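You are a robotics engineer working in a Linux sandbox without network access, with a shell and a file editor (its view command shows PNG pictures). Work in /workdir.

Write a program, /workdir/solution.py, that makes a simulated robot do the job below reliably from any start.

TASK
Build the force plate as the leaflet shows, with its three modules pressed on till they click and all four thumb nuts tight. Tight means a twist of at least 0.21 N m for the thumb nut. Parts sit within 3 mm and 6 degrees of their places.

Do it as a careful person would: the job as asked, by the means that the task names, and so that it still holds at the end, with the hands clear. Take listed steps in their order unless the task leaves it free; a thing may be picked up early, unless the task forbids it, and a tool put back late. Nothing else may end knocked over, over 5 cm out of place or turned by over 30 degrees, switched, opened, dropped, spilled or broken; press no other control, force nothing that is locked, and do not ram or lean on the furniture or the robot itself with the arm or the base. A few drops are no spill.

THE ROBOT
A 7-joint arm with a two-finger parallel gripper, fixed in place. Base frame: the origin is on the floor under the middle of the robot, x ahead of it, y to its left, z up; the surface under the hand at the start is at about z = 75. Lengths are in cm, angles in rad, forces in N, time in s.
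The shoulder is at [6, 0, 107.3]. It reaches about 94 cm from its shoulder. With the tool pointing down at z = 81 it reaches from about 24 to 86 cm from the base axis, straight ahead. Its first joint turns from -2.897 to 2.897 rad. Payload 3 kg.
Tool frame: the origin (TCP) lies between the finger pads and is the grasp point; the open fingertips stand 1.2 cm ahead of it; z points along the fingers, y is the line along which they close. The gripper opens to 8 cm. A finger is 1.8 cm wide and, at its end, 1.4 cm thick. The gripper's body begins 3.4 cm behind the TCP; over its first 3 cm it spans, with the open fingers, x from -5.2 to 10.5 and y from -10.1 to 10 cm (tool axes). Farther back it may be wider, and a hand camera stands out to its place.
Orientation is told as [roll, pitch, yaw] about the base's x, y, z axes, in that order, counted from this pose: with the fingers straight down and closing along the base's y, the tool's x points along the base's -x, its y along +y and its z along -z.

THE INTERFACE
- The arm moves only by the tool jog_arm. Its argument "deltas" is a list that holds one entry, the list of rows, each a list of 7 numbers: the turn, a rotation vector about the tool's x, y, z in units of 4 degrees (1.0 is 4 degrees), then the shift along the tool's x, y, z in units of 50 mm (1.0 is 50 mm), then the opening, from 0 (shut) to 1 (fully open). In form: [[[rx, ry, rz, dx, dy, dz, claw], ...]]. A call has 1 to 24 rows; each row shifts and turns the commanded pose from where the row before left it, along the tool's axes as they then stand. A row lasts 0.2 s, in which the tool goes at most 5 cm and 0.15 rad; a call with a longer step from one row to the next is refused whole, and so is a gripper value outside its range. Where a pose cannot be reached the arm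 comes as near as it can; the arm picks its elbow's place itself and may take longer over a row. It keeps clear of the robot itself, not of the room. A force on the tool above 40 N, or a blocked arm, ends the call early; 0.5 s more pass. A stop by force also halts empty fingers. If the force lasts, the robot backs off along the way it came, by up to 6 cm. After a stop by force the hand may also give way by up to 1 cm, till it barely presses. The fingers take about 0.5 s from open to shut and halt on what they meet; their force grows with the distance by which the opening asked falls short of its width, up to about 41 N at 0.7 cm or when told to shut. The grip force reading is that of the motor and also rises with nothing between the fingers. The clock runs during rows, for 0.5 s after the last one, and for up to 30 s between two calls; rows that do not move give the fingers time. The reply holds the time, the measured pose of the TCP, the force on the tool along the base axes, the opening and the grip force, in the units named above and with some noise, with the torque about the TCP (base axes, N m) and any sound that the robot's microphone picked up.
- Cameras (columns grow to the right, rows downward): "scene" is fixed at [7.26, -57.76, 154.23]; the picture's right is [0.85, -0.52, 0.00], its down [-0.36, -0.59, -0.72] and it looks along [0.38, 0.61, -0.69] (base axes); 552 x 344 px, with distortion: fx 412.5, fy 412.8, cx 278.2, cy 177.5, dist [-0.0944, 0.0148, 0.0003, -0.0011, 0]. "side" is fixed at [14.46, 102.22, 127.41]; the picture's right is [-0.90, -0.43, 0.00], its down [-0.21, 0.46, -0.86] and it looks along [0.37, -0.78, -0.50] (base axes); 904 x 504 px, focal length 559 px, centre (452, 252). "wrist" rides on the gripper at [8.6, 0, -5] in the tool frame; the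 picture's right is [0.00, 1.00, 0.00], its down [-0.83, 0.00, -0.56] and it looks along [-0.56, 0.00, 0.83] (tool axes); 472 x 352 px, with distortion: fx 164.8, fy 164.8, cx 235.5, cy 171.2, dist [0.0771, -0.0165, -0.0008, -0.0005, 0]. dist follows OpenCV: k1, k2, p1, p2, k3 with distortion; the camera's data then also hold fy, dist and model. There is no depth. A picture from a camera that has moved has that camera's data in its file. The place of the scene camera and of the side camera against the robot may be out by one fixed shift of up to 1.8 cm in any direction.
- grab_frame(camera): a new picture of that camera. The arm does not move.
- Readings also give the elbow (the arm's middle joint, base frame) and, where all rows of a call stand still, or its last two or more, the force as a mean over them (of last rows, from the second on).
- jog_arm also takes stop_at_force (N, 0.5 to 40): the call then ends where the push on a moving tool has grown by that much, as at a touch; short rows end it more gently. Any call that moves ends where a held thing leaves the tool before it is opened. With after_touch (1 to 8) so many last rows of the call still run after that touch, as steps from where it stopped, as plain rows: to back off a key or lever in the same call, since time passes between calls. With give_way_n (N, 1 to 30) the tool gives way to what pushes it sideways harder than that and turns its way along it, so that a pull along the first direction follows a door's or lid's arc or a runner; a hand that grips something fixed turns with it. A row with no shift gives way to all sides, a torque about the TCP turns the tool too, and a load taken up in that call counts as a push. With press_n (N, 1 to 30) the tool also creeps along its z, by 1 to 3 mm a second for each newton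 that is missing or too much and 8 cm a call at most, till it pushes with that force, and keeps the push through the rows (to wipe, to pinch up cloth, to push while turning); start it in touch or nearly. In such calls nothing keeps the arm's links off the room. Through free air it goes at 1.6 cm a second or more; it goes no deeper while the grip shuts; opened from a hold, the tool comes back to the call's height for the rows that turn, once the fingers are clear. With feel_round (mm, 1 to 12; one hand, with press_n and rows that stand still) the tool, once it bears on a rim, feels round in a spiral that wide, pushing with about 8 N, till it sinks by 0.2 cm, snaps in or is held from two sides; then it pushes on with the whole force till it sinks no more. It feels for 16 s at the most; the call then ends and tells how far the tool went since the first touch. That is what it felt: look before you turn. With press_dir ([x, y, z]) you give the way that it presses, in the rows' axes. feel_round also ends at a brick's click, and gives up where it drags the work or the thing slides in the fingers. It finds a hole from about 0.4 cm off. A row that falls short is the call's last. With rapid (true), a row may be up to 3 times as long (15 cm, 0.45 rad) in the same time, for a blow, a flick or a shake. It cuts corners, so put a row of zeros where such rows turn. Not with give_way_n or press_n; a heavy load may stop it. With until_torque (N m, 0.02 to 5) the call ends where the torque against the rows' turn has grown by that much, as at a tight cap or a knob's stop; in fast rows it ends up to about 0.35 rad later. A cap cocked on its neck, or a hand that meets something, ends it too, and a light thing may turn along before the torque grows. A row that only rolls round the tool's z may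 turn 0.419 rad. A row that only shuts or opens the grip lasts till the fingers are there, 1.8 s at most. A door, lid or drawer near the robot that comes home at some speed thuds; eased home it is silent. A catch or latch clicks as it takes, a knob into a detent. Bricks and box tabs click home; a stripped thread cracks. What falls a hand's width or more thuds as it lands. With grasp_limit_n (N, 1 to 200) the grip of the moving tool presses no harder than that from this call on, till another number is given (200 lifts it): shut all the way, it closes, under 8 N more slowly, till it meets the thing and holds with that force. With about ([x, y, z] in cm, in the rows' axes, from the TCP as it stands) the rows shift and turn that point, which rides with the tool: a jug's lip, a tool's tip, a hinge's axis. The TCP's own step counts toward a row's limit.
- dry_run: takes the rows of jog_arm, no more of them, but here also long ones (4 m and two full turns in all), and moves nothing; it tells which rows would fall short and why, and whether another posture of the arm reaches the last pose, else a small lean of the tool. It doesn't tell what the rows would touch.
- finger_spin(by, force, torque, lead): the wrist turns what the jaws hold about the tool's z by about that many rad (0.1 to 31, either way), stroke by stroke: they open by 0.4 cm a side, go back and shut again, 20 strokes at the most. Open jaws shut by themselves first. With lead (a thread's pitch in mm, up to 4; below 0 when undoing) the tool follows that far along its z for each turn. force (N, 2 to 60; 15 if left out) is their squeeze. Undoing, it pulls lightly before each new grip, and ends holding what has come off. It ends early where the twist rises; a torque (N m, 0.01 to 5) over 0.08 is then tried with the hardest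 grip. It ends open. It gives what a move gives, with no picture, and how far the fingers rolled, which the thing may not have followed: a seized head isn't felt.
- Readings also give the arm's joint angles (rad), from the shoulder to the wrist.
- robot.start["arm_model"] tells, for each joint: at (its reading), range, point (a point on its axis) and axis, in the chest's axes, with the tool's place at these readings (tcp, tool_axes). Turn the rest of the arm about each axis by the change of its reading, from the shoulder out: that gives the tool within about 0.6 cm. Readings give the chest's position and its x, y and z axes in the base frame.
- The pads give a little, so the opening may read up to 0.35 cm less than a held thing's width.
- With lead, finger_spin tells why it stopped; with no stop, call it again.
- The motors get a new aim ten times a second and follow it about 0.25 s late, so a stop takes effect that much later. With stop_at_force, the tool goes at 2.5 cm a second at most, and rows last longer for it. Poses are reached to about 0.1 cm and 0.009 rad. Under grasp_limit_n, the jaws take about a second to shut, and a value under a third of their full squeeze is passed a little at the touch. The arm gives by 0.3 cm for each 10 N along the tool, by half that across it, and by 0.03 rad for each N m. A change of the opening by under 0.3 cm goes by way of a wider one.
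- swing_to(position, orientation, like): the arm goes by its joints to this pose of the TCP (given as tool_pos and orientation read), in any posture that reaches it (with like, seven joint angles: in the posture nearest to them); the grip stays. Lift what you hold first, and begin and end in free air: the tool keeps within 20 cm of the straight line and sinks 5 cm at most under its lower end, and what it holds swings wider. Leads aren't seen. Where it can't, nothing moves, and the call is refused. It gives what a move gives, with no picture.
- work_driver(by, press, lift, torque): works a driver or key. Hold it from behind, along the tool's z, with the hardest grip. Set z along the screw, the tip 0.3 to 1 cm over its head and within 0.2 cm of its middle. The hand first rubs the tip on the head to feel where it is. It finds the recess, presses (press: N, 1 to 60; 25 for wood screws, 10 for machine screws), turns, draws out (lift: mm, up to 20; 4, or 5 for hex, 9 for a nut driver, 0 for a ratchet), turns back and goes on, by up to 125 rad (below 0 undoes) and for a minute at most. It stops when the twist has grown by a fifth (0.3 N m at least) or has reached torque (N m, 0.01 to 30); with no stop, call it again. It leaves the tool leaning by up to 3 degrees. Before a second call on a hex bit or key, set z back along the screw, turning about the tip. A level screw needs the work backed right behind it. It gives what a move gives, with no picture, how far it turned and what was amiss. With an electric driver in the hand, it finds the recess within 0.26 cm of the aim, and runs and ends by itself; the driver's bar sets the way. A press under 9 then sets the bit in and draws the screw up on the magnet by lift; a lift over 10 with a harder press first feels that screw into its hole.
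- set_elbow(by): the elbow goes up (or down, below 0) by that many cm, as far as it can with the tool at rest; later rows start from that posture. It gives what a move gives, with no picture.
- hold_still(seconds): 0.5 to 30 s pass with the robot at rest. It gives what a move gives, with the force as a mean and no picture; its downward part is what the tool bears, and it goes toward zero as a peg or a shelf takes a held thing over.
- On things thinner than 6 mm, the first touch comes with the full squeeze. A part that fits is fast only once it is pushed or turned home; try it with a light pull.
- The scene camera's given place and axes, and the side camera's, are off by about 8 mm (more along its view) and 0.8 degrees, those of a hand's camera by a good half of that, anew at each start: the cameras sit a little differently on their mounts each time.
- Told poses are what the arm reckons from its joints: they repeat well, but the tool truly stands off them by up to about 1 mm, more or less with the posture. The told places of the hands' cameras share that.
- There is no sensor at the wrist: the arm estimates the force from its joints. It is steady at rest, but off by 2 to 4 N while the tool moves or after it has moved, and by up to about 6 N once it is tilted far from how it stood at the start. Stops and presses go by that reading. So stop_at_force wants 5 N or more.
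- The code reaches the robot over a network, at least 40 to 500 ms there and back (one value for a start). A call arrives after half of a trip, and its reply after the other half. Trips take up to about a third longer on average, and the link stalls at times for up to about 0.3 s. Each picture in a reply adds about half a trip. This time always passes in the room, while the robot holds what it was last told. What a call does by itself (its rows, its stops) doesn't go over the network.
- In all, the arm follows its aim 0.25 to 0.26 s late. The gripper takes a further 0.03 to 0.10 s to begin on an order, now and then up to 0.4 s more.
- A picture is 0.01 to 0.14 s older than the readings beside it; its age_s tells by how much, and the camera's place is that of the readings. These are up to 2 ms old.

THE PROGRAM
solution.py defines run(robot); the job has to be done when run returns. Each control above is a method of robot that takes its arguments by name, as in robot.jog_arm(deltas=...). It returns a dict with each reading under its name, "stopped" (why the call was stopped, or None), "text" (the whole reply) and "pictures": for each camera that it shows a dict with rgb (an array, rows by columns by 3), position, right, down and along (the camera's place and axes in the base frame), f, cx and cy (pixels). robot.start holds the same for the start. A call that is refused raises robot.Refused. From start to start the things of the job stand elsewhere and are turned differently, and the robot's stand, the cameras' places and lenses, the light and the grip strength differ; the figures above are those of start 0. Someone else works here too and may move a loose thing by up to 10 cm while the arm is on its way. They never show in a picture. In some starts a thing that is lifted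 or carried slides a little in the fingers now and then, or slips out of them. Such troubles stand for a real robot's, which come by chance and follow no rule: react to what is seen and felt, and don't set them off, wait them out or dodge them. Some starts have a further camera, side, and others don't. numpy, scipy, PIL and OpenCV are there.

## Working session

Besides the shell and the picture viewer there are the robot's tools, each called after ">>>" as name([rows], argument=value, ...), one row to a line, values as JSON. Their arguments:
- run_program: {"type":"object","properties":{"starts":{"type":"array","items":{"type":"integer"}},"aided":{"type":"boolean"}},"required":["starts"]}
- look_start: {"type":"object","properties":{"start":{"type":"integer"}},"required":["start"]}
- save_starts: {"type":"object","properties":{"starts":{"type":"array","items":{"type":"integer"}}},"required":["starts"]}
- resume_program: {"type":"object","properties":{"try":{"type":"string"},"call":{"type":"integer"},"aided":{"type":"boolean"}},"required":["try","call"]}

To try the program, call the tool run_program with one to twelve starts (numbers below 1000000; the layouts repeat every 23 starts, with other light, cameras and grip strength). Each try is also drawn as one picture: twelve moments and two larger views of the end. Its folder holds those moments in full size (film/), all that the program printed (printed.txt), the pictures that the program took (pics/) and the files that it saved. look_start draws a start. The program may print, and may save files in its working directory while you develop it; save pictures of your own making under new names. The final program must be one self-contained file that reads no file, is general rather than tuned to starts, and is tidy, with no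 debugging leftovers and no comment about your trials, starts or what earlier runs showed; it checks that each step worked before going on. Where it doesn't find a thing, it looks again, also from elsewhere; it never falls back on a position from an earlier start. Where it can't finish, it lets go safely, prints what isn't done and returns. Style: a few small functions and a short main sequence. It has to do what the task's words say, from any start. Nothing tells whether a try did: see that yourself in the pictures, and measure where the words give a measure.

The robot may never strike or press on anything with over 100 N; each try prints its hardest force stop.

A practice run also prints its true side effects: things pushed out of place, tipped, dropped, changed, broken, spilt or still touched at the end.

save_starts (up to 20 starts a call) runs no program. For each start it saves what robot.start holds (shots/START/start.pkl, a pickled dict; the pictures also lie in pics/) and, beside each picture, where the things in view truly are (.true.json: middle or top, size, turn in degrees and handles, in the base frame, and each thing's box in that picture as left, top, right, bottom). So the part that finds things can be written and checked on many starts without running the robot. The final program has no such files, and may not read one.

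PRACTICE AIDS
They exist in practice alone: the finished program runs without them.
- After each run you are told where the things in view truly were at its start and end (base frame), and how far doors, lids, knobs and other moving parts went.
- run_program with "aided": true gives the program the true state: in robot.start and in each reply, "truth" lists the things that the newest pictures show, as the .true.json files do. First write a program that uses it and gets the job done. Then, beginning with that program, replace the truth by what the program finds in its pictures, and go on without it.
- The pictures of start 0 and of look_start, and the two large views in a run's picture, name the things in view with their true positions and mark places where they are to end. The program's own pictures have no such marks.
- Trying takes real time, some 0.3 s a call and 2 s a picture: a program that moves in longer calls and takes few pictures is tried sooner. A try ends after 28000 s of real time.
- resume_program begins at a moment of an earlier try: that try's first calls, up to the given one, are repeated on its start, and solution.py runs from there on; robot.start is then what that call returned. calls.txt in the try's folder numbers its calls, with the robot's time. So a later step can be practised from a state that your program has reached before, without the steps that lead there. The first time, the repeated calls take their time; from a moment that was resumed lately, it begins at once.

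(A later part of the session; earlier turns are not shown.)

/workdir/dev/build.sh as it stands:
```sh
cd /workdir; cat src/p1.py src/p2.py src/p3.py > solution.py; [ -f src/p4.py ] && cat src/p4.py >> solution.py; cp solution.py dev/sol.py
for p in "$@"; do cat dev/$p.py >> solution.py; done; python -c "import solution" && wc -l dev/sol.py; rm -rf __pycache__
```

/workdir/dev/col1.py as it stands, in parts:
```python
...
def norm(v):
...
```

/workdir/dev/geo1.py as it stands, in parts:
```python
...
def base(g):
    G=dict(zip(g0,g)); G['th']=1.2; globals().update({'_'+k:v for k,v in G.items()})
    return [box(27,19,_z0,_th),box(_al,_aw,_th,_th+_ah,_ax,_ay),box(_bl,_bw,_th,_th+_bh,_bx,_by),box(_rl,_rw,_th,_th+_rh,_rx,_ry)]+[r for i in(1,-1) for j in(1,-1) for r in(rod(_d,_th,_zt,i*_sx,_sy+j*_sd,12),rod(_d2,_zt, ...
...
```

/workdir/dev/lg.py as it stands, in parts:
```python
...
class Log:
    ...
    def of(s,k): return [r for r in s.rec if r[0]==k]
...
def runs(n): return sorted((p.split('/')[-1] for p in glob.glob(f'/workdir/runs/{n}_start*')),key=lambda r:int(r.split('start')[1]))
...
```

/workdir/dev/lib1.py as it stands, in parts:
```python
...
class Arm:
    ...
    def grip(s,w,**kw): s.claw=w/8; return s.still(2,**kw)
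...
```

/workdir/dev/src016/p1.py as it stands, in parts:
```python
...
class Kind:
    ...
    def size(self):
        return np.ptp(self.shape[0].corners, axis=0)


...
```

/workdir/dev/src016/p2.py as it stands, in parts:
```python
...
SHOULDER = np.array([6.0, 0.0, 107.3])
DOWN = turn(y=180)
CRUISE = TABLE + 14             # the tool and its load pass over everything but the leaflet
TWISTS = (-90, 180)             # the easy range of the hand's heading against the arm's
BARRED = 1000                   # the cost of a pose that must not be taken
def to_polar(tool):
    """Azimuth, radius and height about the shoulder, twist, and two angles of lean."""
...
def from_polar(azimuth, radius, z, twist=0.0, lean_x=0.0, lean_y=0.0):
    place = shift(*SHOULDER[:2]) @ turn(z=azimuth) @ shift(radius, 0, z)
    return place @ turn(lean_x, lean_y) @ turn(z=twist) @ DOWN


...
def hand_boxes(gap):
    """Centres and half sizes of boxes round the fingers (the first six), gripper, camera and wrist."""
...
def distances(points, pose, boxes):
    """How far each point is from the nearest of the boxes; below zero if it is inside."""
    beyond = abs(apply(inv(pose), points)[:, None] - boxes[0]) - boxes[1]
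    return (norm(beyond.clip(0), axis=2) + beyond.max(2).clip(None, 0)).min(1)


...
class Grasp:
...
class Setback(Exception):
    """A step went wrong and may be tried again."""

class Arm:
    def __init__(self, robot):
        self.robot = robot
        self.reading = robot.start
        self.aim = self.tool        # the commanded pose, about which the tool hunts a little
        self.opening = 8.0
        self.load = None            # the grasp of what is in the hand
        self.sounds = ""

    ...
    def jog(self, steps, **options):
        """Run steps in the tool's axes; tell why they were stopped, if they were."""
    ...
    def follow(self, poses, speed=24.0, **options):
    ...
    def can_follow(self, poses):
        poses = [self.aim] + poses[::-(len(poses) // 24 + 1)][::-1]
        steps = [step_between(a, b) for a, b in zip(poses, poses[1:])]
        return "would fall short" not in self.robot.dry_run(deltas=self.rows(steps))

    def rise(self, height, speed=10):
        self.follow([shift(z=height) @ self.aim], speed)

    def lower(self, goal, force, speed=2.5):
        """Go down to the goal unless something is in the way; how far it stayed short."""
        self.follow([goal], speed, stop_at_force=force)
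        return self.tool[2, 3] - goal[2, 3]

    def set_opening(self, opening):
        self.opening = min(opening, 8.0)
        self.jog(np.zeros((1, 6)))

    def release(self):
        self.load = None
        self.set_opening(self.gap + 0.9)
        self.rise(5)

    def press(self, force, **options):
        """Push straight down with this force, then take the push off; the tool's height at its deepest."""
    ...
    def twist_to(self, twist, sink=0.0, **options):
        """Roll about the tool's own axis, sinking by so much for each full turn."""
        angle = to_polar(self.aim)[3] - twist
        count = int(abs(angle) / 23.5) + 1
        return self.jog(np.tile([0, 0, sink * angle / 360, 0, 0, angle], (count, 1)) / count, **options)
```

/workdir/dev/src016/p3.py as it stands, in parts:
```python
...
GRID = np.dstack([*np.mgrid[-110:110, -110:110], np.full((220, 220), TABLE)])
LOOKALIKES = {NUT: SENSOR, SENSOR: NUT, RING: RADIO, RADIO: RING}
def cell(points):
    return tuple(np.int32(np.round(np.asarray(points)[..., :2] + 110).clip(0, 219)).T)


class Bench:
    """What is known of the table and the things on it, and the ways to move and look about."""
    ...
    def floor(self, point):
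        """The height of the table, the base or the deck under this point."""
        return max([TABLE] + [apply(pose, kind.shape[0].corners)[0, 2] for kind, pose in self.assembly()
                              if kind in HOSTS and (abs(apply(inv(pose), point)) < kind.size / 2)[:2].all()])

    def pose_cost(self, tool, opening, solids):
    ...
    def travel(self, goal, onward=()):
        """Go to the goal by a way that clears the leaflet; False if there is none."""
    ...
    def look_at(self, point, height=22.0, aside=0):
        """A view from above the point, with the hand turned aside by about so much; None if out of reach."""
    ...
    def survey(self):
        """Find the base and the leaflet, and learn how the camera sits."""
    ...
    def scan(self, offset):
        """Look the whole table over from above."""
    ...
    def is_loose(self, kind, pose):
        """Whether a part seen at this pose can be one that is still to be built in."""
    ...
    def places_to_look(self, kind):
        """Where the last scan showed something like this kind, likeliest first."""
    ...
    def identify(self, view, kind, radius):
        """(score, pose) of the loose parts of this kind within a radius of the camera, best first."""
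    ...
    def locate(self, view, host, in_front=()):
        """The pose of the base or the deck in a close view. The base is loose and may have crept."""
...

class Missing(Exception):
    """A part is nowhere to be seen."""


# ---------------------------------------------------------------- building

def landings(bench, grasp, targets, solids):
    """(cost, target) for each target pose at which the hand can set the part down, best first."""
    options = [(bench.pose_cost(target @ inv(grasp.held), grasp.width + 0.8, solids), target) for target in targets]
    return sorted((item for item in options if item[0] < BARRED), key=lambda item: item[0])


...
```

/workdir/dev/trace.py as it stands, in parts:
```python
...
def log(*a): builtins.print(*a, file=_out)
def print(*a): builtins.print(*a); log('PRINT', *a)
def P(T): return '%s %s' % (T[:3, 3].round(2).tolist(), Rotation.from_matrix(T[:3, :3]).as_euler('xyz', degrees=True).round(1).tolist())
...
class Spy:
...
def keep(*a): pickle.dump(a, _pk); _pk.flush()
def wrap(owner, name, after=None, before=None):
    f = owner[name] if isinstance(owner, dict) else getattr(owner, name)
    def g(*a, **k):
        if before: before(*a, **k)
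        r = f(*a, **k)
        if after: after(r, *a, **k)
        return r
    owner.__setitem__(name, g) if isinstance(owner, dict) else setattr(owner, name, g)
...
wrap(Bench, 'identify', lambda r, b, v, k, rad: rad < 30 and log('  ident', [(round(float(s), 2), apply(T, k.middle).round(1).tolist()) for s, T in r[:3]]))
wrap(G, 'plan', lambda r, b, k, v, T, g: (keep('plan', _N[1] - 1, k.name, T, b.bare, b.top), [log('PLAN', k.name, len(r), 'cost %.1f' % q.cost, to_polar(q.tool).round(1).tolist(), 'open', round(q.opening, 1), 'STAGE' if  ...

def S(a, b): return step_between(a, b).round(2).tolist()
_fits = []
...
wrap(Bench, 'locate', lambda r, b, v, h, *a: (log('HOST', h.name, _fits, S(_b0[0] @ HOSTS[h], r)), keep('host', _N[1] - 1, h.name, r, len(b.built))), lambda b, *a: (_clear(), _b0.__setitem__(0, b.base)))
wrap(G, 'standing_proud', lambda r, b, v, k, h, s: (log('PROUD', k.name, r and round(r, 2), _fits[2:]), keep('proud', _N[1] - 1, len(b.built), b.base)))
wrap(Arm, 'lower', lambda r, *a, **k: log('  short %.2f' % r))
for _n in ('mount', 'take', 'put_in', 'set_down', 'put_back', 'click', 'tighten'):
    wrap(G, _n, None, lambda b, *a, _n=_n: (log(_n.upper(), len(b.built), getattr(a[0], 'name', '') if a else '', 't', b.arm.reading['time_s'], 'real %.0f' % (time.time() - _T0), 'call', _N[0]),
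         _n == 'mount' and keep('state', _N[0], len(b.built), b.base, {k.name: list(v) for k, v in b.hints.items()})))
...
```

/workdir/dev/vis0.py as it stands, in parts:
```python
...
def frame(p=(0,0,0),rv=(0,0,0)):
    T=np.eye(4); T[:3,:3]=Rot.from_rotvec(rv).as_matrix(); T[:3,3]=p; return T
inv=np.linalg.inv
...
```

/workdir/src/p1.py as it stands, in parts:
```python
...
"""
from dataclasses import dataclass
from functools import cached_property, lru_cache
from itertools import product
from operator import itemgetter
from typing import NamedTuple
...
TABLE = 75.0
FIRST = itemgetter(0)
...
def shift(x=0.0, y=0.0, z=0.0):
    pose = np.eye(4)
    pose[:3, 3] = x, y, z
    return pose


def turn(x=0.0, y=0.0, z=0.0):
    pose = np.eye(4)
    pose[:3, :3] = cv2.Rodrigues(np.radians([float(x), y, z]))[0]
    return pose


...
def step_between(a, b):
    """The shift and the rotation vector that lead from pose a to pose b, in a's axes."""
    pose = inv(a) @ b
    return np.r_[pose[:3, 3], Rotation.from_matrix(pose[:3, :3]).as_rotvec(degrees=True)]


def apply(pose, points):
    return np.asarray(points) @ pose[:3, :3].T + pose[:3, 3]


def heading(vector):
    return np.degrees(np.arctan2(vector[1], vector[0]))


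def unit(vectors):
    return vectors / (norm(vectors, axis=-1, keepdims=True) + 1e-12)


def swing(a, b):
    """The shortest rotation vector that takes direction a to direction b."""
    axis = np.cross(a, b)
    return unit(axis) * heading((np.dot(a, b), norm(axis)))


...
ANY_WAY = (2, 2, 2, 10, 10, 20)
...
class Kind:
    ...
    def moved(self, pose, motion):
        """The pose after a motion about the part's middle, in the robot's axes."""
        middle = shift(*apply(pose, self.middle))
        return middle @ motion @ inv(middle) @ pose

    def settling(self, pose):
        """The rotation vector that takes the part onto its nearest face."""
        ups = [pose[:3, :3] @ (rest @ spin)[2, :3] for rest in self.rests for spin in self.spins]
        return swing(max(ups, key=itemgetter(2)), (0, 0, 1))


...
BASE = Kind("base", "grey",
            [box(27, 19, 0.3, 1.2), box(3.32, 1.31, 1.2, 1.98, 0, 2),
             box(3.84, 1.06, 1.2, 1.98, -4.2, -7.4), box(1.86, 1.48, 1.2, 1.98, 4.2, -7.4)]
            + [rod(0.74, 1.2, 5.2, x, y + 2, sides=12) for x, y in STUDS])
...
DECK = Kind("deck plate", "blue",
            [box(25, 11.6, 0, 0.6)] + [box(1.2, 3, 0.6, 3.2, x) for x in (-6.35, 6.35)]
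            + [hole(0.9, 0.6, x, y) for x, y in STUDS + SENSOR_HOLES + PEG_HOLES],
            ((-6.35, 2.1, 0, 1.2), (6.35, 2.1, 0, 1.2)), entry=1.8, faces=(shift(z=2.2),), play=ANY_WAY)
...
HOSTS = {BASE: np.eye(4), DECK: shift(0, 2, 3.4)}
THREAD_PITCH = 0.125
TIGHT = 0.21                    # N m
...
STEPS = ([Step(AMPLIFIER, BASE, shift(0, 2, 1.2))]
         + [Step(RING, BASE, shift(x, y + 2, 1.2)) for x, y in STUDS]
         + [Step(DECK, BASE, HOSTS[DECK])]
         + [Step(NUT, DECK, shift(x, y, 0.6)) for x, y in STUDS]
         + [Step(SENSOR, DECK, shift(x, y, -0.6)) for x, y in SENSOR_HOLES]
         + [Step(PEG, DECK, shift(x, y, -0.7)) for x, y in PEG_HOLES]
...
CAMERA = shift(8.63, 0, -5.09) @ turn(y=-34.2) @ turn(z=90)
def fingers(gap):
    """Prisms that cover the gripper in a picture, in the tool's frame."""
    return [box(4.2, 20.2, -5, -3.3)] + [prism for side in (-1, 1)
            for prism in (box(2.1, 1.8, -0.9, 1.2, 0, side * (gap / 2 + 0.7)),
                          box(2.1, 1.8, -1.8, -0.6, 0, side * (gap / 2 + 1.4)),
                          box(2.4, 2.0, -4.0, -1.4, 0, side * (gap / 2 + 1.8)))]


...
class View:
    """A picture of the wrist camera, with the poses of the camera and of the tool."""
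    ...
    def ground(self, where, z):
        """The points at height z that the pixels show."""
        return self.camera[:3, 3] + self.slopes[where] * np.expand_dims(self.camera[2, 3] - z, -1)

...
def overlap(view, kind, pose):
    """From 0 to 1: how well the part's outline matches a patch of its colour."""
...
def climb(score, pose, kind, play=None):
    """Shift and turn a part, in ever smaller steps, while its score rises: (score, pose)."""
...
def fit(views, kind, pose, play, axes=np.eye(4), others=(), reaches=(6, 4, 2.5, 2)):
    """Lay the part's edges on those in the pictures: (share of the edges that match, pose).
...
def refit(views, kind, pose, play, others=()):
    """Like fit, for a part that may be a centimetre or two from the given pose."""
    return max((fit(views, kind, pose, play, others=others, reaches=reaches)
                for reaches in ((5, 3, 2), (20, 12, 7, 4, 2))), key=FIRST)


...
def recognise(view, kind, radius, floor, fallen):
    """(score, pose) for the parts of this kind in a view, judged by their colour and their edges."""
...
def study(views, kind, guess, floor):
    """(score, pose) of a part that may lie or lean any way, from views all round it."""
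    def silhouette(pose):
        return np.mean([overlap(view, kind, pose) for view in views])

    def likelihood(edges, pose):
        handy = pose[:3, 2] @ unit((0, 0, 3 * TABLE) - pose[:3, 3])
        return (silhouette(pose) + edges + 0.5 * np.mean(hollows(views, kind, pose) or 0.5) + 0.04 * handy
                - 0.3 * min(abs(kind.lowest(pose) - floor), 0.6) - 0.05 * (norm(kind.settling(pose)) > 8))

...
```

```bash
cd /workdir; cat > dev/ed.py <<'E'
class Ed:
    def __init__(s,p): s.p='/workdir/src/%s.py'%p if '/' not in p else p;s.s=open(s.p).read()
    def __enter__(s): return s
    def __exit__(s,*a):
        if a[0] is None: open(s.p,'w').write(s.s)
    def __call__(s,a,b):
        assert s.s.count(a)==1,(s.s.count(a),a)
        s.s=s.s.replace(a,b)
    def span(s,a,b,new):
        assert s.s.count(a)==1,(s.s.count(a),a)
        i=s.s.index(a);j=s.s.index(b,i+1) if b else len(s.s);s.s=s.s[:i]+new+s.s[j:]
E
cd dev; python - <<'E'
from ed import Ed
with Ed('p1') as e:
    e.span('''    centre, middle = shift(*kind.middle), shift(''','def right_way_round','''    def fitted(rough, roll):
        edges, pose = fit(views, kind, rough @ centre @ turn(x=roll) @ inv(centre), ANY_WAY)
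        return edges, pose @ turn(z=heading(-pose[2]) * kind.round)

    centre, middle = shift(*kind.middle), shift(*apply(climb(silhouette, guess, kind, ANY_WAY)[1], kind.middle))
    trials = sorted((middle @ turn(z=yaw) @ turn(y=pitch) @ turn(x=roll) @ inv(centre)
                     for yaw, pitch, roll in product(range(0, 360, 30), (0, 45, 90), (0, 45, 90))), key=silhouette)
    roughs = sorted((climb(silhouette, trial, kind, ANY_WAY) for trial in trials[:-30:-3]), key=FIRST)[-3:]
    edges, pose = max((fitted(rough, roll) for _, rough in roughs + [(0, guess)] for roll in (0, 90, 180, 270)),
                      key=lambda item: likelihood(*item))
    level = norm(kind.settling(pose)) < 8 and kind.size.max() < 10
    return edges * silhouette(pose), kind.moved(pose, turn(*kind.settling(pose) * level))


''')
with Ed('p2') as e:
    e('''CRUISE = TABLE + 14             # the tool and its load pass over everything but the leaflet
''','''CRUISE = TABLE + 14             # here the tool and its load pass over everything but the leaflet
SKYLINE = TABLE + 7.1           # only the leaflet and the test piece, once in place, stand higher
LEANS = range(-30, 51, 10)      # how far the hand can lean over the table, about its closing line
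''')
    e('''    axis = np.cross([0, 0, -1], local[:3, 2])
    lean = axis / (norm(axis) + 1e-12) * heading((-local[2, 2], norm(axis)))
''','''    lean = swing((0, 0, -1), local[:3, 2])
''')
    e('''def strain(tool):''','''def lows(pose, boxes):
    """The height of each box's lowest corner."""
    return apply(pose, boxes[0])[:, 2] - boxes[1] @ abs(pose[2, :3])


def tip_height(tool, opening):
    return tool[2, 3] - abs(tool[2, :3]) @ (0.9, opening / 2 + 1, 1.2)


def crowding(clutter, tool, opening):
    """The cost of bringing the hand down to this pose among loose things."""
    room = np.min([distances(clutter, shift(z=z) @ tool, hand_boxes(opening)) for z in (0, 1.5)], axis=0)
    lack = np.sort((0.7 - room).clip(0) ** 2)
    return lack.sum() + 8 * lack[-4:].sum()


def strain(tool):''')
    e('''    for prism in shape:
        if prism.smooth:''','''    for prism in (prism for prism in shape if not prism.mark):
        if prism.smooth:''')
    e.span('''@lru_cache(maxsize=None)
def spins''','@dataclass\nclass Grasp','')
    e.span('''def grasps(kind''','# ----------------------------------','''def closing_lines(kind, pose):
    """(cost, point, direction, width) for each way of closing the fingers on a part at this pose."""
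    if pose[2, 2] > 0.9:
        return [(0.3 * rank, apply(pose, (x, 0, z)), (pose @ spin @ turn(z=line))[:3, 0], width)
                for rank, (x, z, line, width) in enumerate(kind.grips) for spin in kind.spins]
    point = apply(pose, (0, 0, kind.grips[0][1]) if kind.slender else kind.middle)
    return [(0, point, sign * pose[:3, axis], kind.size[axis]) for axis in ([1] if kind.round else range(3))
            for sign in (1, -1) if abs(pose[2, axis]) < 0.6 and kind.size[axis] < 6]


def grasps(kind, pose, floor):
    """The ways to take a part that rests at this pose on a surface of this height, plainest first.

    A lean about the closing line stays in the grip. A skew across it, or a place to one side
    of the part, is taken up by the part as the fingers shut.
    """
    def cost(line, lean, skew, room, side):
        return line[0] + 0.08 * abs(lean) + 0.8 * abs(skew) + 1.5 * (1.6 - room) + 6 * abs(side)

    sides = (0,) if kind.slender and pose[2, 2] > 0.9 else (0, -1, 1)
    styles = product(closing_lines(kind, pose), LEANS, range(-24, 25, 4), (1.6, 0.8), sides)
    for style in sorted(styles, key=lambda style: cost(*style)):
        (_, point, line, width), lean, skew, room, side = style
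        tool, across = shift(*point), unit(np.cross(line, (0, 0, -1)))
        tool[:3, :3] = np.transpose([across, line, np.cross(across, line)]) @ turn(y=lean)[:3, :3]
        needed = width + room + 0.04 * abs(skew)
        aslant, opening = tool @ shift(y=side * (8 - needed) / 2) @ turn(x=skew), 8.0 if side else needed
        lift = shift(z=max(floor + 0.3 - tip_height(aslant, opening), 0))
        if lift[2, 3] < (0.9 if pose[2, 2] > 0.9 else 1.3):
            yield Grasp(kind, lift @ aslant, inv(lift @ tool) @ pose, width, opening, cost(*style))


def route(start, goal, height, widest):
    """Tool poses up to a height, round the shoulder within a radius, and down to the goal."""
    first, last = to_polar(start), to_polar(goal)
    stops = np.array([first, first, first, last, last, last])
    stops[1:5, 2] = stops[1:5, 2].clip(height)
    stops[2:4, 1] = stops[2:4, 1].clip(None, widest)
    poses = []
    for a, b in zip(stops, stops[1:]):
        azimuth, radius, z, twist, *lean = b - a
        length = norm([np.radians(azimuth) * max(a[1], b[1]), radius, z])
        count = int(np.ceil(max(length / 4, norm([azimuth + twist, *lean]) / 7.5) - 0.05))
        poses += [from_polar(*state) for state in np.linspace(a, b, count + 1)[1:]]
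    return poses[:-1] + [goal]


''')
    e.span('''    def press(self''','''        deepest = self.tool''','''    def press(self, force, steps=np.zeros((4, 6)), **options):
        """Push straight down with this force, then take the push off; the tool's height at its deepest."""
        self.jog(steps, press_n=force, press_dir=(-self.tool[2, :3]).tolist(), **options)
''')
with Ed('p3') as e:
    e('''        self.views, self.hints = [], {}

    def picture''','''        self.fallen = set()         # the kinds of which a part may lie any way
        self.views, self.hints = [], {}

    def picture''')
    e.span('''        return View(picture, self.arm.gap''','''    def floor(''','''        view = View(picture, self.arm.gap, self.correction, self.table_tone)
        if self.base is not None:
            view.off_base = (abs(apply(inv(self.base), view.ground(..., TABLE + 1))) > BASE.size / 2 + 1.2).any(2)
        return view

    def place_of(self, step):
        return self.base @ HOSTS[step.host] @ step.seat

    def assembly(self):
        return [(BASE, self.base)] + [(step.kind, self.place_of(step)) for step in self.built]

''')
    e('''        centres, halves = boxes = hand_boxes(opening)''','''        boxes = hand_boxes(opening)''')
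    e('''(apply(tool, centres)[:, 2] - halves @ abs(tool[2, :3]))[6:].min() - TABLE)''','''lows(tool, boxes)[6:].min() - TABLE)''')
    e.span('''    def travel(self''','''    def note_bare''','''    def travel(self, goal, onward=()):
        """Go to the goal by a way that clears what stands tall; False if there is none. A load is carried low."""
        def bodies(tool):
            carried = [(tool @ load.held, load.kind.bounds)] if load else []
            return [(tool, hand_boxes(arm.gap if load else 8))] + carried

        def room(tool):
            return np.array([min(distances(points, *body).min(initial=9) for body in bodies(tool)) for points in tall])

        arm, load, solids = self.arm, self.arm.load, self.solids()
        tall = self.leaflet, solids[solids[:, 2] > SKYLINE]
        needed = (np.minimum(room(arm.tool), room(goal)) - 0.3).clip(None, (2.5, 1.0))
        farthest = max(to_polar(arm.tool)[1], to_polar(goal)[1])
        hang = max(tool[2, 3] - lows(*body).min()
                   for tool in route(arm.tool, goal, CRUISE, farthest) for body in bodies(tool))
        heights = [SKYLINE + 0.6 + hang, SKYLINE + 4 + hang] if load else [max(CRUISE, SKYLINE + 4 + hang)]
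        for height, widest in product(heights, [farthest] + [radius for radius in (64, 54, 44) if radius < farthest]):
            poses = route(arm.tool, goal, height, widest)
            if all((room(pose) > needed).all() for pose in poses) and arm.can_follow(poses + list(onward)):
                if arm.follow(poses, speed=11 if load else 24):
                    raise Setback("the arm was stopped on its way")
                return True
        return False

''')
    e.span('''    def look_at(self''','''        self.arm.opening = 8.0''','''    def look_at(self, point, twist=None, height=22.0, oblique=False):
        """A view of the point from above or from one side, with about this twist; None if out of reach."""
        twist, solids, options = self.arm.twist if twist is None else twist, self.solids(), []
        stances = product((0, 15), (12,)) if oblique else product((30, 15), (1, 7, 14))
        for (lean, back), yaw in product(stances, range(0, 360, 20)):
            tool = turn(z=yaw) @ shift(-back) @ DOWN @ turn(y=lean) @ shift(*-CAMERA[:3, 3])
            tool = shift(point[0], point[1], TABLE + height) @ tool
            detour = abs(to_polar(tool)[3] - twist) * (0.06 if oblique else 0.012)
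            options.append((self.pose_cost(tool, 8, solids) + 0.3 * back - 0.03 * lean + detour, tool))
''')
    e('''sorted(options, key=lambda item: item[0])[:12]''','''sorted(options, key=FIRST)[:12]''')
    e('''                              key=lambda item: item[0], default''','''                              key=FIRST, default''')
    e('''            for score, pose in sorted(found, key=lambda item: -item[0]):''','''            for score, pose in sorted(found, key=FIRST, reverse=True):''')
    e.span('''        found = [item for item in recognise(view, kind''','''    def clutter(''','''        found = [item for item in recognise(view, kind, radius, self.floor, kind in self.fallen)
                 if self.is_loose(kind, item[1])]
        if found and (other := LOOKALIKES.get(kind)):
            for rival, place in recognise(view, other, radius, self.floor, False):
                point = apply(place, other.middle)
                found = [(score / 2 if score < rival and norm(apply(pose, kind.middle) - point) < 2.5 else score, pose)
                         for score, pose in found]
        return sorted(found, key=FIRST, reverse=True)

    def examine(self, kind, point):
        """Look for a part round this point: (view from straight above it, pose), or None."""
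        def promise(score, pose):
            middle = apply(pose, kind.middle)
            return score - 0.01 * norm((middle - point)[:2]) + 0.4 * (self.floor(middle) > TABLE)

        twist = None
        for _ in range(3):
            view = self.look_at(point, twist)
            found = [item for item in self.identify(view, kind, 18) if item[0] > 0.2] if view else []
            if not found:
                return None
            score, pose = max(found, key=lambda item: promise(*item))
            aim, point = point, apply(pose, kind.middle)
            if norm((point - aim)[:2]) > 3:
                continue
            if kind in self.fallen:
                views = [self.look_at(point, side, 17, oblique=True) for side in np.linspace(*TWISTS, 4)]
                score, pose = study([view, *filter(None, views)], kind, pose, self.floor(point))
                return (view, pose) if score > 0.3 else None
            if score > 0.45:
                return view, pose
            twist = self.arm.other_twist
        return None

    def find(self, kind):
        """Try the likely places, then look the table over anew, at last for a part that lies any way."""
        for offset in (None, 0.0, 0.5, 0.25):
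            if offset:
                self.fallen.add(kind)
            if offset is not None:
                self.scan(offset)
            hints = self.places_to_look(kind)
            while hints:
                if found := self.examine(kind, hints.pop(0)):
                    return found
        raise Missing(f"no {kind.name} was found")

''')
    e('''        points = points[(self.top[cell(points)] > 0) & (norm(points - pose[:3, 3], axis=1) < 18)]
''','''        middle = apply(pose, kind.middle)
        near = (norm(points - middle, axis=1) < 18) & (points[:, 2] > self.floor(middle) + 0.4)
        points = points[near & (self.top[cell(points)] > 0)]
''')
    e.span('''        support, pose = max((fit([view], host''','''        base = pose @ inv''','''        support, pose = refit([view], host, self.base @ HOSTS[host], (1, 1, 0.05, 0.1, 0.1, 4), others)
        if support < 0.45:
            self.base_lost = True
            raise Setback(f"the {host.name} is not where it was")
''')
    e('''        self.base = None
''','''        self.base, self.base_lost = None, False
''')
    e.span('''    def free_spot(self''','''class Missing''','''    def find_base(self):
        """Catch up with a base that has been moved."""
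        def cover(base):
            return sum(overlap(view, kind, base @ HOSTS[kind]) for kind, _ in self.assembly() if kind in HOSTS)

        self.base_lost = False
        if view := self.look_at(self.base[:3, 3], self.arm.other_twist, height=30):
            self.base = climb(cover, self.base, BASE)[1]
            self.locate(view, BASE)

    def free_spot(self):
        """The middle of the widest bare patch of table within easy reach, and the clutter round it."""
        room = cv2.distanceTransform(self.bare & self.top, cv2.DIST_L2, 3)
        room -= 0.5 * (abs(norm((GRID - SHOULDER)[..., :2], axis=2) - 58) - 10).clip(0)
        point = GRID.reshape(-1, 3)[room.argmax()]
        taken = cv2.morphologyEx(self.top & ~self.bare, cv2.MORPH_OPEN, np.ones((2, 2)))
        return point, GRID[(taken > 0) & (norm(GRID - point, axis=2) < 18)] + (0, 0, 3)


''')
    e.span('''def landings(''',None,'''def landings(bench, grasp, goal, solids):
    """(cost, pose) for each way in which the hand can bring the held part to its goal, best first."""
    if norm(swing(grasp.held[:3, 2], (0, 0, -1))) > grasp.kind.aslant:
        return []
    options = []
    for spin in grasp.kind.spins:
        tool = goal @ spin @ inv(grasp.held)
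        unwound = 0.02 * abs(to_polar(tool)[3] - TWISTS[1]) if grasp.kind.thread else 0
        options.append((bench.pose_cost(tool, grasp.width + 0.8, solids) + unwound, goal @ spin))
    return sorted((item for item in options if item[0] < BARRED), key=FIRST)


def resting_poses(bench, grasp, free_spot, solids):
    """(cost, pose) for setting the held part down to take it anew: nearer upright, else head to the robot."""
    kind, (point, clutter), options = grasp.kind, free_spot, []
    for lean in LEANS:
        hand = DOWN @ turn(y=lean)
        part = hand @ grasp.held
        topple = norm(kind.settling(part))
        if topple > (2 if kind.slender and abs(part[2, 2]) > 0.5 else 12):
            continue
        lowest = min(kind.lowest(part), tip_height(hand, grasp.width) - 0.25)
        centred = shift(*-apply(part, kind.middle)[:2], -lowest) @ hand
        for yaw in range(0, 360, 30):
            tool = shift(*point) @ turn(z=yaw) @ centred
            pose = tool @ grasp.held
            if abs(pose[2, 2]) > 0.5 or pose[:2, 2] @ unit((SHOULDER - point)[:2]) > 0.5:
                cost = bench.pose_cost(tool, grasp.opening, solids) + 0.3 * crowding(clutter, tool, grasp.opening)
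                options.append((cost + 8 + 0.3 * topple + (0 if kind.slender else 25 * (1 - pose[2, 2])), pose))
    return sorted((item for item in options if item[0] < BARRED), key=FIRST)


def plan(bench, kind, view, pose, goal):
    """(grasp, whether it leads straight to the goal) to try, best first."""
    clutter, solids, free_spot = bench.clutter(view, kind, pose), bench.solids(), bench.free_spot()
    options, best, known = [], BARRED, {}
    for grasp in grasps(kind, pose, bench.floor(apply(pose, kind.middle))):
        if grasp.cost > best + 3:
            break
        grasp.cost += bench.pose_cost(grasp.tool, grasp.opening, solids)
        if grasp.cost >= min(best + 3, BARRED):
            continue
        grasp.cost += crowding(clutter, grasp.tool, grasp.opening)
        key = grasp.width, *np.round(grasp.held[:3, 2:] * (50, 4)).ravel()
        if key not in known:
            rests = [] if kind is DECK else resting_poses(bench, grasp, free_spot, solids)
            known[key] = (True, landings(bench, grasp, goal, solids)), (False, rests)
        for direct, targets in known[key]:
            if targets:
                options.append((grasp.cost + targets[0][0], grasp, direct))
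                best = min(best, options[-1][0])
    return [option[1:] for option in sorted(options, key=FIRST)]
''')
with Ed('p1') as e:
    e('''        self.rests = [''','''        self.bounds = [(self.corners.min(0) + self.corners.max(0)) / 2], np.ptp([self.corners], axis=1) / 2
        self.rests = [''')
with Ed('p2') as e:
    e('''    def rows(self''','''    @property
    def twist(self):
        return to_polar(self.aim)[3]

    @property
    def other_twist(self):
        return self.twist + (90 if self.twist < np.mean(TWISTS) else -90)

    def rows(self''')
    e("angle = to_polar(self.aim)[3] - twist","angle = self.twist - twist")
E
cat > ../src/p4.py <<'E'


def take(bench, kind, view, pose, goal):
    """Pick a part up; whether it can go to its goal as it is held."""
    arm = bench.arm
    for grasp, direct in plan(bench, kind, view, pose, goal)[:30]:
        arm.opening = grasp.opening
        if bench.travel(shift(z=4.5) @ grasp.tool, [grasp.tool]):
            break
    else:
        raise Setback("it is out of reach")
    close = bench.picture()
    fresh = (refit if kind is DECK else fit)([view, close], kind, pose, kind.play)[1]
    if overlap(close, kind, fresh) < 0.5 and fit([close], kind, fresh, [0.03] * 6, reaches=(2,))[0] < 0.45:
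        raise Moved("it is no longer where it was")
    grasp.tool = shift(*apply(fresh @ inv(pose), grasp.tool[:3, 3]) - grasp.tool[:3, 3]) @ grasp.tool
    short = arm.lower(grasp.tool, 10)
    if short > 0.5:
        raise Setback("something is in the way of the fingers")
    arm.set_opening(0)
    if not -0.4 < arm.gap - grasp.width < 0.8:
        arm.release()
        raise Setback("the fingers did not get a good hold")
    grasp.held = shift(*-short * arm.tool[2, :3]) @ grasp.held
    arm.load = grasp
    arm.rise(5, speed=6)
    return direct


def in_hand(view, grasp):
    """The pose of the held part in the tool's frame. It may have slid or turned between the pads."""
    def fitted(held, play, reaches):
        return fit([view], kind, view.tool @ held, play, view.tool, reaches=reaches)

    kind = grasp.kind
    support, pose = fitted(grasp.held, (1, 1, 1, 5, 5, 3) if kind is DECK else (0.2, 0.03, 0.005, 0.5, 2, 0.5),
                           (8, 5, 3, 2) if kind is DECK else (4, 3, 2))
    slides = [shift(x, 0, z) @ turn(y=pitch) @ grasp.held
              for x, z, pitch in product((-0.4, 0, 0.4), (-0.3, 0.1, 0.5), (-10, 0, 10))]
    best, slid = max((fitted(held, (0.5, 0.03, 0.5, 0.5, 15, 0.5), (5, 3, 2)) for held in slides), key=FIRST)
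    if max(best, support) < 0.3:
        raise Setback("it does not sit well in the fingers")
    return inv(view.tool) @ (slid if best > support + 0.1 else pose)


def carry(bench, targets, height):
    """Bring the held part to this height above the first of the targets in reach, and tell which that is."""
    for _, target in targets:
        goal = target @ inv(bench.arm.load.held)
        if bench.travel(shift(z=height) @ goal, [goal]):
            return target
    raise Setback("its place is out of reach")


def set_down(bench):
    """Set the held part down on a free spot, so that it can be taken in a better way."""
    arm, grasp = bench.arm, bench.arm.load
    target = carry(bench, resting_poses(bench, grasp, bench.free_spot(), bench.solids()), 3)
    arm.lower(target @ inv(grasp.held), 7, speed=1.5)
    arm.release()


def put_back(bench):
    """Set down what is held, where it came from, and bring the hand up."""
    arm = bench.arm
    if grasp := arm.load:
        bench.travel(shift(z=4.5) @ grasp.tool)
        arm.lower(shift(z=grasp.tool[2, 3] - arm.aim[2, 3]) @ arm.aim, 8)
        arm.release()
    arm.rise(max(CRUISE - arm.aim[2, 3], 0))


def line_up(bench, host, seat):
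    """Hold the part just above its seat, going by pictures of both; the tool's pose when it is home."""
    arm, grasp = bench.arm, bench.arm.load
    for height in (0.7, 0.35):
        view = bench.picture()
        grasp.held = in_hand(view, grasp)
        goal = bench.locate(view, host, [(grasp.kind, view.tool @ grasp.held)]) @ seat @ inv(grasp.held)
        arm.follow([shift(z=grasp.kind.entry + height) @ goal], speed=5)
    return goal


def work_in(arm, kind, goal):
    """Lower the held part, feeling for its seat where it catches; how far it stays short of the goal."""
    short = arm.lower(goal, 7, speed=1.5)
    if short > 0.15:
        short = arm.press(9) - goal[2, 3]
    if short > (0.15 if kind.thread else 0.4 if kind.clicks else 0.25):
        short = arm.press(10, feel_round=4) - goal[2, 3]
    if kind is DECK and short < 1:
        rocking = np.sin(np.outer(np.linspace(0, 2 * np.pi, 25), (2, 3, 0, 0, 0, 4))) * (0.15, 0.15, 0, 0, 0, 0.8)
        short = arm.press(8, np.diff(rocking, axis=0)) - goal[2, 3]
    if kind.clicks and short < kind.entry - 0.25:
        short = arm.press(20) - goal[2, 3]
    return short


def start_thread(bench):
    """Give the held nut its first part of a turn, so that it stays on its stud."""
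    arm, solids = bench.arm, bench.solids()
    nut = shift(*(arm.aim @ arm.load.held)[:3, 3])
    poses = [nut @ shift(z=THREAD_PITCH * angle / 360) @ turn(z=angle) @ inv(nut) @ arm.aim
             for angle in range(-8, -190, -8)]
    arm.follow([arm.aim, *takewhile(lambda tool: bench.pose_cost(tool, 3.8, solids) < BARRED, poses)])


def put_in(bench, step):
    """Set the held part on its seat and let go of it."""
    arm, kind = bench.arm, step.kind
    targets = landings(bench, arm.load, bench.place_of(step) @ shift(z=kind.thread), bench.solids())
    seat = inv(bench.base @ HOSTS[step.host]) @ carry(bench, targets, kind.entry + 2.5)
    arm.sounds = ""
    for _ in range(3):
        short = work_in(arm, kind, line_up(bench, step.host, seat))
        if short < 0.25:
            if kind.thread:
                start_thread(bench)
            return arm.release()
        arm.rise(max(kind.entry + 1.5 - short, 1))
    raise Setback("it would not go in")


def standing_proud(bench, step):
    """How far above its seat the part is seen to sit."""
    kind, slack = step.kind, 0.03 if step.kind.round else 0.3
    for again in (False, True):
        pose = bench.place_of(step)
        if view := bench.look_at(pose[:3, 3], bench.arm.other_twist, 19, oblique=True) if again else bench.picture():
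            pose = bench.locate(view, step.host, [(kind, pose)]) @ step.seat
            support, found = max((fit([view], kind, pose @ shift(z=z), (slack, slack, 0.5, 0.7, 0.7, 3),
                                      others=bench.assembly(), reaches=(4, 3, 2)) for z in (0, 0.4, 0.8)), key=FIRST)
            x, y, z = step_between(pose, found)[:3]
            if support > 0.45 and np.hypot(x, y) < 0.3:
                return z
    raise Setback("it is not seen in its place")


def click(bench, step):
    """Press a module home with the shut fingers."""
    arm, solids = bench.arm, bench.solids()
    top = bench.place_of(step) @ shift(z=step.kind.size[2] + 1.2)
    tool = min((top @ turn(z=yaw) @ DOWN for yaw in range(0, 360, 15)), key=lambda pose: bench.pose_cost(pose, 0, solids))
    arm.opening = 0
    if bench.travel(shift(z=2) @ tool, [tool]):
        arm.lower(tool, 7)
        arm.press(28)
        arm.rise(5)
    arm.set_opening(8)


def tighten(bench, step):
    """Screw a nut down, stroke by stroke, till it resists three times running."""
    def over(twist, height=1.9):
        return from_polar(azimuth, radius, z + height, twist)

    arm, solids = bench.arm, bench.solids()
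    azimuth, radius, z = to_polar(bench.place_of(step))[:3]
    twists = np.arange(TWISTS[0], TWISTS[1] + 1, 15)
    free = twists[[bench.pose_cost(over(twist), 3.8, solids) < BARRED for twist in twists]]
    stroke = max(np.split(free, np.flatnonzero(np.diff(free) > 15) + 1), key=len)
    arm.opening = 3.8
    if len(stroke) < 3 or not bench.travel(over(stroke[-1], 5)) or arm.lower(over(stroke[-1]), 10) > 0.4:
        raise Setback("the hand cannot get round it")
    turns_left, stops = step.kind.thread / THREAD_PITCH, 0
    while turns_left > -1.5 and stops < 3:
        if arm.twist < stroke[0] + 90:
            arm.twist_to(stroke[-1])
        start = arm.twist
        arm.follow([over(start)], speed=6)
        arm.set_opening(0)
        if abs(arm.gap - step.kind.grips[0][3]) > 0.3:
            arm.release()
            raise Setback("it has left its stud")
        stopped = arm.twist_to(stroke[0], THREAD_PITCH, 16, until_torque=TIGHT + 0.05)
        turns_left -= max(start - arm.twist, 20) / 360
        stops = stops * (start - arm.twist < 75) + 1 if stopped and turns_left < 2 else 0
        arm.set_opening(3.8)
    arm.rise(4)


def make_fast(bench, step):
    """Check that a part has been put in, and click or screw it home."""
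    height = standing_proud(bench, step)
    if step.kind.thread or step.kind.clicks and "snap" not in bench.arm.sounds:
        (tighten if step.kind.thread else click)(bench, step)
        height = standing_proud(bench, step)
    if height > 0.25 and not (step.kind.clicks and "snap" in bench.arm.sounds):
        raise Setback("it stands proud of its seat")


def is_on_seat(kind, pose, goal):
    x, y, z = (inv(goal) @ pose)[:3, 3]
    return pose[2, 2] > 0.99 and np.hypot(x, y) < 0.3 and z < 0.2 + kind.thread + 0.3 * kind.clicks


def mount(bench, step):
    """Do one step of the leaflet, beginning anew whenever something goes wrong."""
    arm, kind = bench.arm, step.kind
    for attempt in range(14):
        try:
            if attempt:
                bench.places_to_look(kind).insert(0, arm.tool[:3, 3])
                if arm.load:
                    bench.hints[kind].insert(1, arm.load.tool[:3, 3])
                put_back(bench)
            if bench.base_lost:
                bench.find_base()
            view, pose = bench.find(kind)
            if not is_on_seat(kind, pose, bench.place_of(step)):
                if not take(bench, kind, view, pose, bench.place_of(step)):
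                    set_down(bench)
                    continue
                put_in(bench, step)
            return make_fast(bench, step)
        except Setback as trouble:
            print(f"{kind.name}: {trouble}; trying again")
            if not isinstance(trouble, Moved):
                bench.fallen.add(kind)
    raise Setback(f"the {kind.name} could not be put in place")


def run(robot):
    bench = Bench(robot)
    try:
        bench.survey()
        for step in STEPS:
            mount(bench, step)
            bench.built.append(step)
        print("The force plate is built.")
    except (Setback, Missing, robot.Refused) as trouble:
        print(f"Stopped: {trouble}. Not done:", ", ".join(step.kind.name for step in STEPS[len(bench.built):]))
    with suppress(Setback):
        put_back(bench)
E
python - <<'E'
from ed import Ed
with Ed('p1') as e:
    e("from itertools import product\n","from itertools import product, takewhile\n")
    e("from dataclasses","from contextlib import suppress\nfrom dataclasses")
with Ed('p2') as e:
    e('''class Arm:''','''class Moved(Setback):
    """Somebody has moved the part."""


class Missing(Exception):
    """A part is nowhere to be seen."""


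class Arm:''')
with Ed('p3') as e:
    e('''class Missing(Exception):
    """A part is nowhere to be seen."""


''','')
with Ed('/workdir/dev/trace.py') as e:
    e("'STAGE' if st else ''","'' if st else 'STAGE'")
    e.span("wrap(G, 'standing_proud'","wrap(Arm","""wrap(G, 'standing_proud', lambda r, b, s: (log('PROUD', s.kind.name, round(r, 2), _fits[2:]), keep('proud', _N[1] - 1, len(b.built), b.base)))
wrap(G, 'study', lambda r, V, k, g, f: (log('STUDY', k.name, len(V), 'score %.2f' % r[0], P(r[1]), 'low %.2f' % (k.lowest(r[1]) - f)), keep('study', _N[1] - len(V), len(V), k.name, g, f, r)))
wrap(G, 'work_in', lambda r, a, k, g: log('WORKED', k.name, '%.2f' % r, S(g, a.tool)))
""")
    e("getattr(a[0], 'name', '') if a else ''","getattr(a[0], 'kind', a[0]).name if a else ''")
    e("'click', 'tighten')","'click', 'tighten', 'start_thread')")
E
bash build.sh trace; cat t9.py t12.py
```

```text
1412 dev/sol.py
from lg import *
from multiprocessing import Pool
def one(run):
    L=Log(run);b=Bench.__new__(Bench);b.poses={BASE:L.base};b.built=[];b.leaflet=L.leaflet;b.top=L.of('plan')[-1][5]
    truth=[(r[2],apply(r[3],KINDS[r[2]].middle)) for r in L.of('plan')];out=[]
    for i,p in enumerate(L.pics):
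        if p[4]=='' : continue
        if p[4]=='scan' and i>45: continue
        v=L.view(i)
        for n,k in KINDS.items():
            if len(sys.argv)>1 and n.split()[0] not in sys.argv[1:]: continue
            for s,T in b.identify(v,k,18 if p[4]=='scan' else 9):
                m=apply(T,k.middle);near=[t for t,q in truth if norm((q-m)[:2])<1.5]
                out.append((run,i,n,s,T,n in near,near))
    return out
if __name__=='__main__':
    R=sum(Pool(2).map(one,runs('013')),[]);pickle.dump(R,open('/tmp/R.pkl','wb'))
    for n in KINDS:
        t=[r[3] for r in R if r[2]==n and r[5]];f=sorted([round(float(r[3]),2) for r in R if r[2]==n and not r[5]],reverse=True)
        if t: print(n,len(t),np.percentile(t,[0,5,15,50]).round(2),'false',len(f),f[:10])
from lg import *
from multiprocessing import Pool
def bench(L):
    b=Bench.__new__(Bench);b.poses={BASE:L.base};b.built=[];b.leaflet=L.leaflet;return b
def one(run):
    L=Log(run);b=bench(L);todo=list(STEPS);out=[]
    for _,i,name,T,b.bare,b.top in L.of('plan'):
        while todo[0][0].name!=name: todo.pop(0)
        k,h,s=st=todo.pop(0);t=time.time();v=L.view(i);r=plan(b,k,v,T,b.poses[h]@s);t=time.time()-t
        if not r: out.append(f'{run} {name} NONE {t:.1f}')
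        elif r[0][0].cost>4.5 or r[0][1]: g=r[0][0];out.append('%s/%d %s n%d c%.1f %s open %.1f held %s %s %.1fs'%(run[9:],i,name,len(r),g.cost,to_polar(g.tool).round(1).tolist(),g.opening,g.held[:3,3].round(1),'STAGE'*bool(r[0][1]),t))
        b.built.append(st)
        if k is DECK: b.poses[DECK]=L.base@s
    return out
if __name__=='__main__': print('\n'.join(sum(Pool(2).map(one,runs('013')+['012_start6']),[])))
```

```bash
cd /workdir; wc -l src/*.py; grep -c "def study\|def hollows\|def refit" src/p1.py; grep -c "def closing_lines\|def crowding" src/p2.py; grep -c "def resting_poses\|def find_base" src/p3.py; grep -c "def make_fast\|def work_in" src/p4.py; bash dev/build.sh trace; ls runs | tail -3
```

```text
  586 src/p1.py
  250 src/p2.py
  342 src/p3.py
  234 src/p4.py
 1412 total
3
2
2
2
1412 dev/sol.py
016_start39
016_start40
016_start46
```

```bash
cd /workdir/dev; python - <<'E'
from ed import Ed
with Ed('/workdir/dev/lg.py') as e:
    e("return View(dict(p,rgb=cv2.imdecode(p['png'],1)),gap,s.corr,s.tone)","""v=View(dict(p,rgb=cv2.imdecode(p['png'],1)),gap,s.corr,s.tone)
        if s.tone is not None: v.off_base=(abs(apply(inv(s.base),v.ground(...,TABLE+1)))>BASE.size/2+1.2).any(2)
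        return v
    def bench(s):
        b=Bench.__new__(Bench);b.base=s.base;b.built=[];b.leaflet=s.leaflet;b.fallen=set();b.bare,b.top=s.of('plan')[-1][4:6];return b""")
with Ed('/workdir/dev/t9.py') as e:
    e("b=Bench.__new__(Bench);b.poses={BASE:L.base};b.built=[];b.leaflet=L.leaflet;b.top=L.of('plan')[-1][5]","b=L.bench()")
E
cat > t12.py <<'E'
from lg import *
from multiprocessing import Pool
def one(run):
    L=Log(run);b=L.bench();todo=list(STEPS);out=[];tt=0
    for _,i,name,T,b.bare,b.top in L.of('plan'):
        while todo[0][0].name!=name: todo.pop(0)
        k,h,s=st=todo.pop(0);t=time.time();v=L.view(i);r=plan(b,k,v,T,b.place_of(st));t=time.time()-t;tt+=t
        if not r: out.append(f'{run} {name} NONE {t:.1f}')
        elif r[0][0].cost>6 or not r[0][1] or t>6: g=r[0][0];out.append('%s/%d %s n%d c%.1f %s open %.1f held %s %s %.1fs'%(run[9:],i,name,len(r),g.cost,to_polar(g.tool).round(0).tolist(),g.opening,g.held[:3,3].round(1),'STAGE'*(not r[0][1]),t))
        b.built.append(st)
    return out+['%s total %.0fs'%(run,tt)]
if __name__=='__main__': print('\n'.join(sum(Pool(2).map(one,runs('013')+['012_start6']),[])))
E
export OMP_NUM_THREADS=1; time timeout 550 python t12.py
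```

```text
013_start24 total 50s
25/142 thumb nut n484 c3.8 [15.0, 86.0, 77.0, 164.0, -11.0, -38.0] open 4.5 held [-1.2  0.   1.4] STAGE 4.6s
25/158 battery module n559 c6.0 [6.0, 56.0, 77.0, -25.0, -0.0, 0.0] open 8.0 held [-0.   0.   2.2]  4.0s
013_start25 total 47s
26/26 load ring n38 c37.6 [25.0, 86.0, 77.0, 206.0, 21.0, -34.0] open 8.0 held [-1.3 -0.   1.6]  3.4s
26/32 thumb nut n1424 c1.5 [20.0, 81.0, 77.0, 10.0, 2.0, -10.0] open 4.5 held [ 0.3 -0.   1.6] STAGE 8.9s
26/38 fence peg n22 c8.0 [39.0, 76.0, 78.0, -9.0, 4.0, -1.0] open 3.1 held [ 0.  -0.   2.9]  4.3s
26/44 pine test piece n850 c7.5 [86.0, 48.0, 79.0, 65.0, 0.0, 0.0] open 8.0 held [-0.   0.   4.5]  3.3s
26/45 battery module n438 c6.0 [0.0, 73.0, 77.0, 114.0, -0.0, 0.0] open 8.0 held [0.  0.  2.2]  3.1s
013_start26 total 61s
27/39 fence peg n165 c2.1 [61.0, 60.0, 81.0, 74.0, 0.0, 0.0] open 3.0 held [-2.9 -0.   0.8] STAGE 1.8s
013_start27 total 54s
28/30 thumb nut n342 c4.5 [46.0, 83.0, 77.0, 180.0, 0.0, -20.0] open 3.7 held [-0.6 -0.   1.6] STAGE 9.5s
28/40 pine test piece n96 c31.5 [54.0, 82.0, 79.0, 79.0, 8.0, -10.0] open 5.5 held [0.8 0.  4.4]  4.2s
013_start28 total 61s
30/30 thumb nut n530 c3.8 [20.0, 86.0, 77.0, 160.0, -14.0, -38.0] open 4.5 held [-1.2  0.   1.4] STAGE 5.4s
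013_start30 total 62s
32/71 battery module n490 c6.0 [-17.0, 48.0, 77.0, 101.0, -0.0, 0.0] open 8.0 held [-0.   0.   2.2]  3.7s
013_start32 total 61s
33/30 thumb nut n801 c0.0 [-25.0, 59.0, 77.0, 40.0, 0.0, 0.0] open 4.5 held [ 0.  -0.   1.5]  6.6s
33/40 fence peg n88 c2.1 [29.0, 59.0, 81.0, 57.0, -0.0, -0.0] open 3.0 held [2.9 0.  0.8] STAGE 1.2s
013_start33 total 67s
34/26 load ring n778 c4.5 [37.0, 69.0, 77.0, -22.0, -0.0, 0.0] open 5.0 held [-0.   0.   1.5]  11.0s
34/27 load ring n5870 c6.9 [-0.0, 46.0, 77.0, 75.0, -10.0, 3.0] open 8.0 held [-0.3 -0.   1.6]  14.9s
34/46 backing board n409 c6.0 [92.0, 51.0, 77.0, -9.0, 0.0, -0.0] open 8.0 held [0.  0.  1.5]  4.3s
34/53 pine test piece n800 c8.2 [60.0, 32.0, 79.0, 64.0, 0.0, 0.0] open 8.0 held [0.  0.  4.5]  5.5s
34/54 battery module n1091 c13.5 [37.0, 54.0, 77.0, 94.0, -0.0, 0.0] open 6.0 held [-0.  -0.   2.2]  12.2s
013_start34 total 101s
35/26 deck plate n49 c17.9 [48.0, 81.0, 79.0, 98.0, -9.0, -5.0] open 8.0 held [-0.4 -6.4  2.1]  0.6s
35/28 thumb nut n718 c6.8 [3.0, 72.0, 77.0, -33.0, 3.0, -2.0] open 4.7 held [ 0.  -0.   1.7]  18.0s
013_start35 total 81s
39/43 thumb nut n895 c1.8 [-23.0, 31.0, 77.0, 23.0, -0.0, -0.0] open 4.5 held [-0.   0.   1.5]  7.2s
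39/45 thumb nut n1342 c3.9 [23.0, 29.0, 77.0, 22.0, 0.0, 0.0] open 4.5 held [-0.  -0.   1.5]  10.1s
39/85 battery module n933 c8.4 [1.0, 26.0, 77.0, -11.0, 4.0, 20.0] open 8.0 held [-0.8  0.   2.1] STAGE 11.3s
013_start39 total 79s
40/24 amplifier module n953 c6.4 [4.0, 43.0, 77.0, 196.0, -8.0, 29.0] open 5.2 held [0.9 0.  1.5]  6.3s
40/33 thumb nut n414 c5.2 [21.0, 87.0, 77.0, 188.0, 5.0, -40.0] open 4.5 held [-1.2  0.   1.4] STAGE 5.7s
40/35 vibration sensor n351 c13.5 [14.0, 63.0, 77.0, 27.0, -9.0, 18.0] open 2.4 held [-3.3  0.  -0.5] STAGE 4.4s
013_start40 total 68s
6/37 thumb nut n907 c1.9 [16.0, 83.0, 77.0, 14.0, 5.0, -19.0] open 4.5 held [ 0.6 -0.   1.6] STAGE 8.4s
6/38 vibration sensor n28 c7.5 [12.0, 89.0, 78.0, 168.0, -11.0, -49.0] open 3.2 held [-2.5 -0.   2.1]  0.7s
6/39 vibration sensor n143 c0.8 [26.0, 77.0, 77.0, 10.0, 2.0, -10.0] open 3.2 held [3.4 0.  0. ] STAGE 2.3s
012_start6 total 70s
real	7m40.025s
user	13m27.307s
sys	0m1.019s
```

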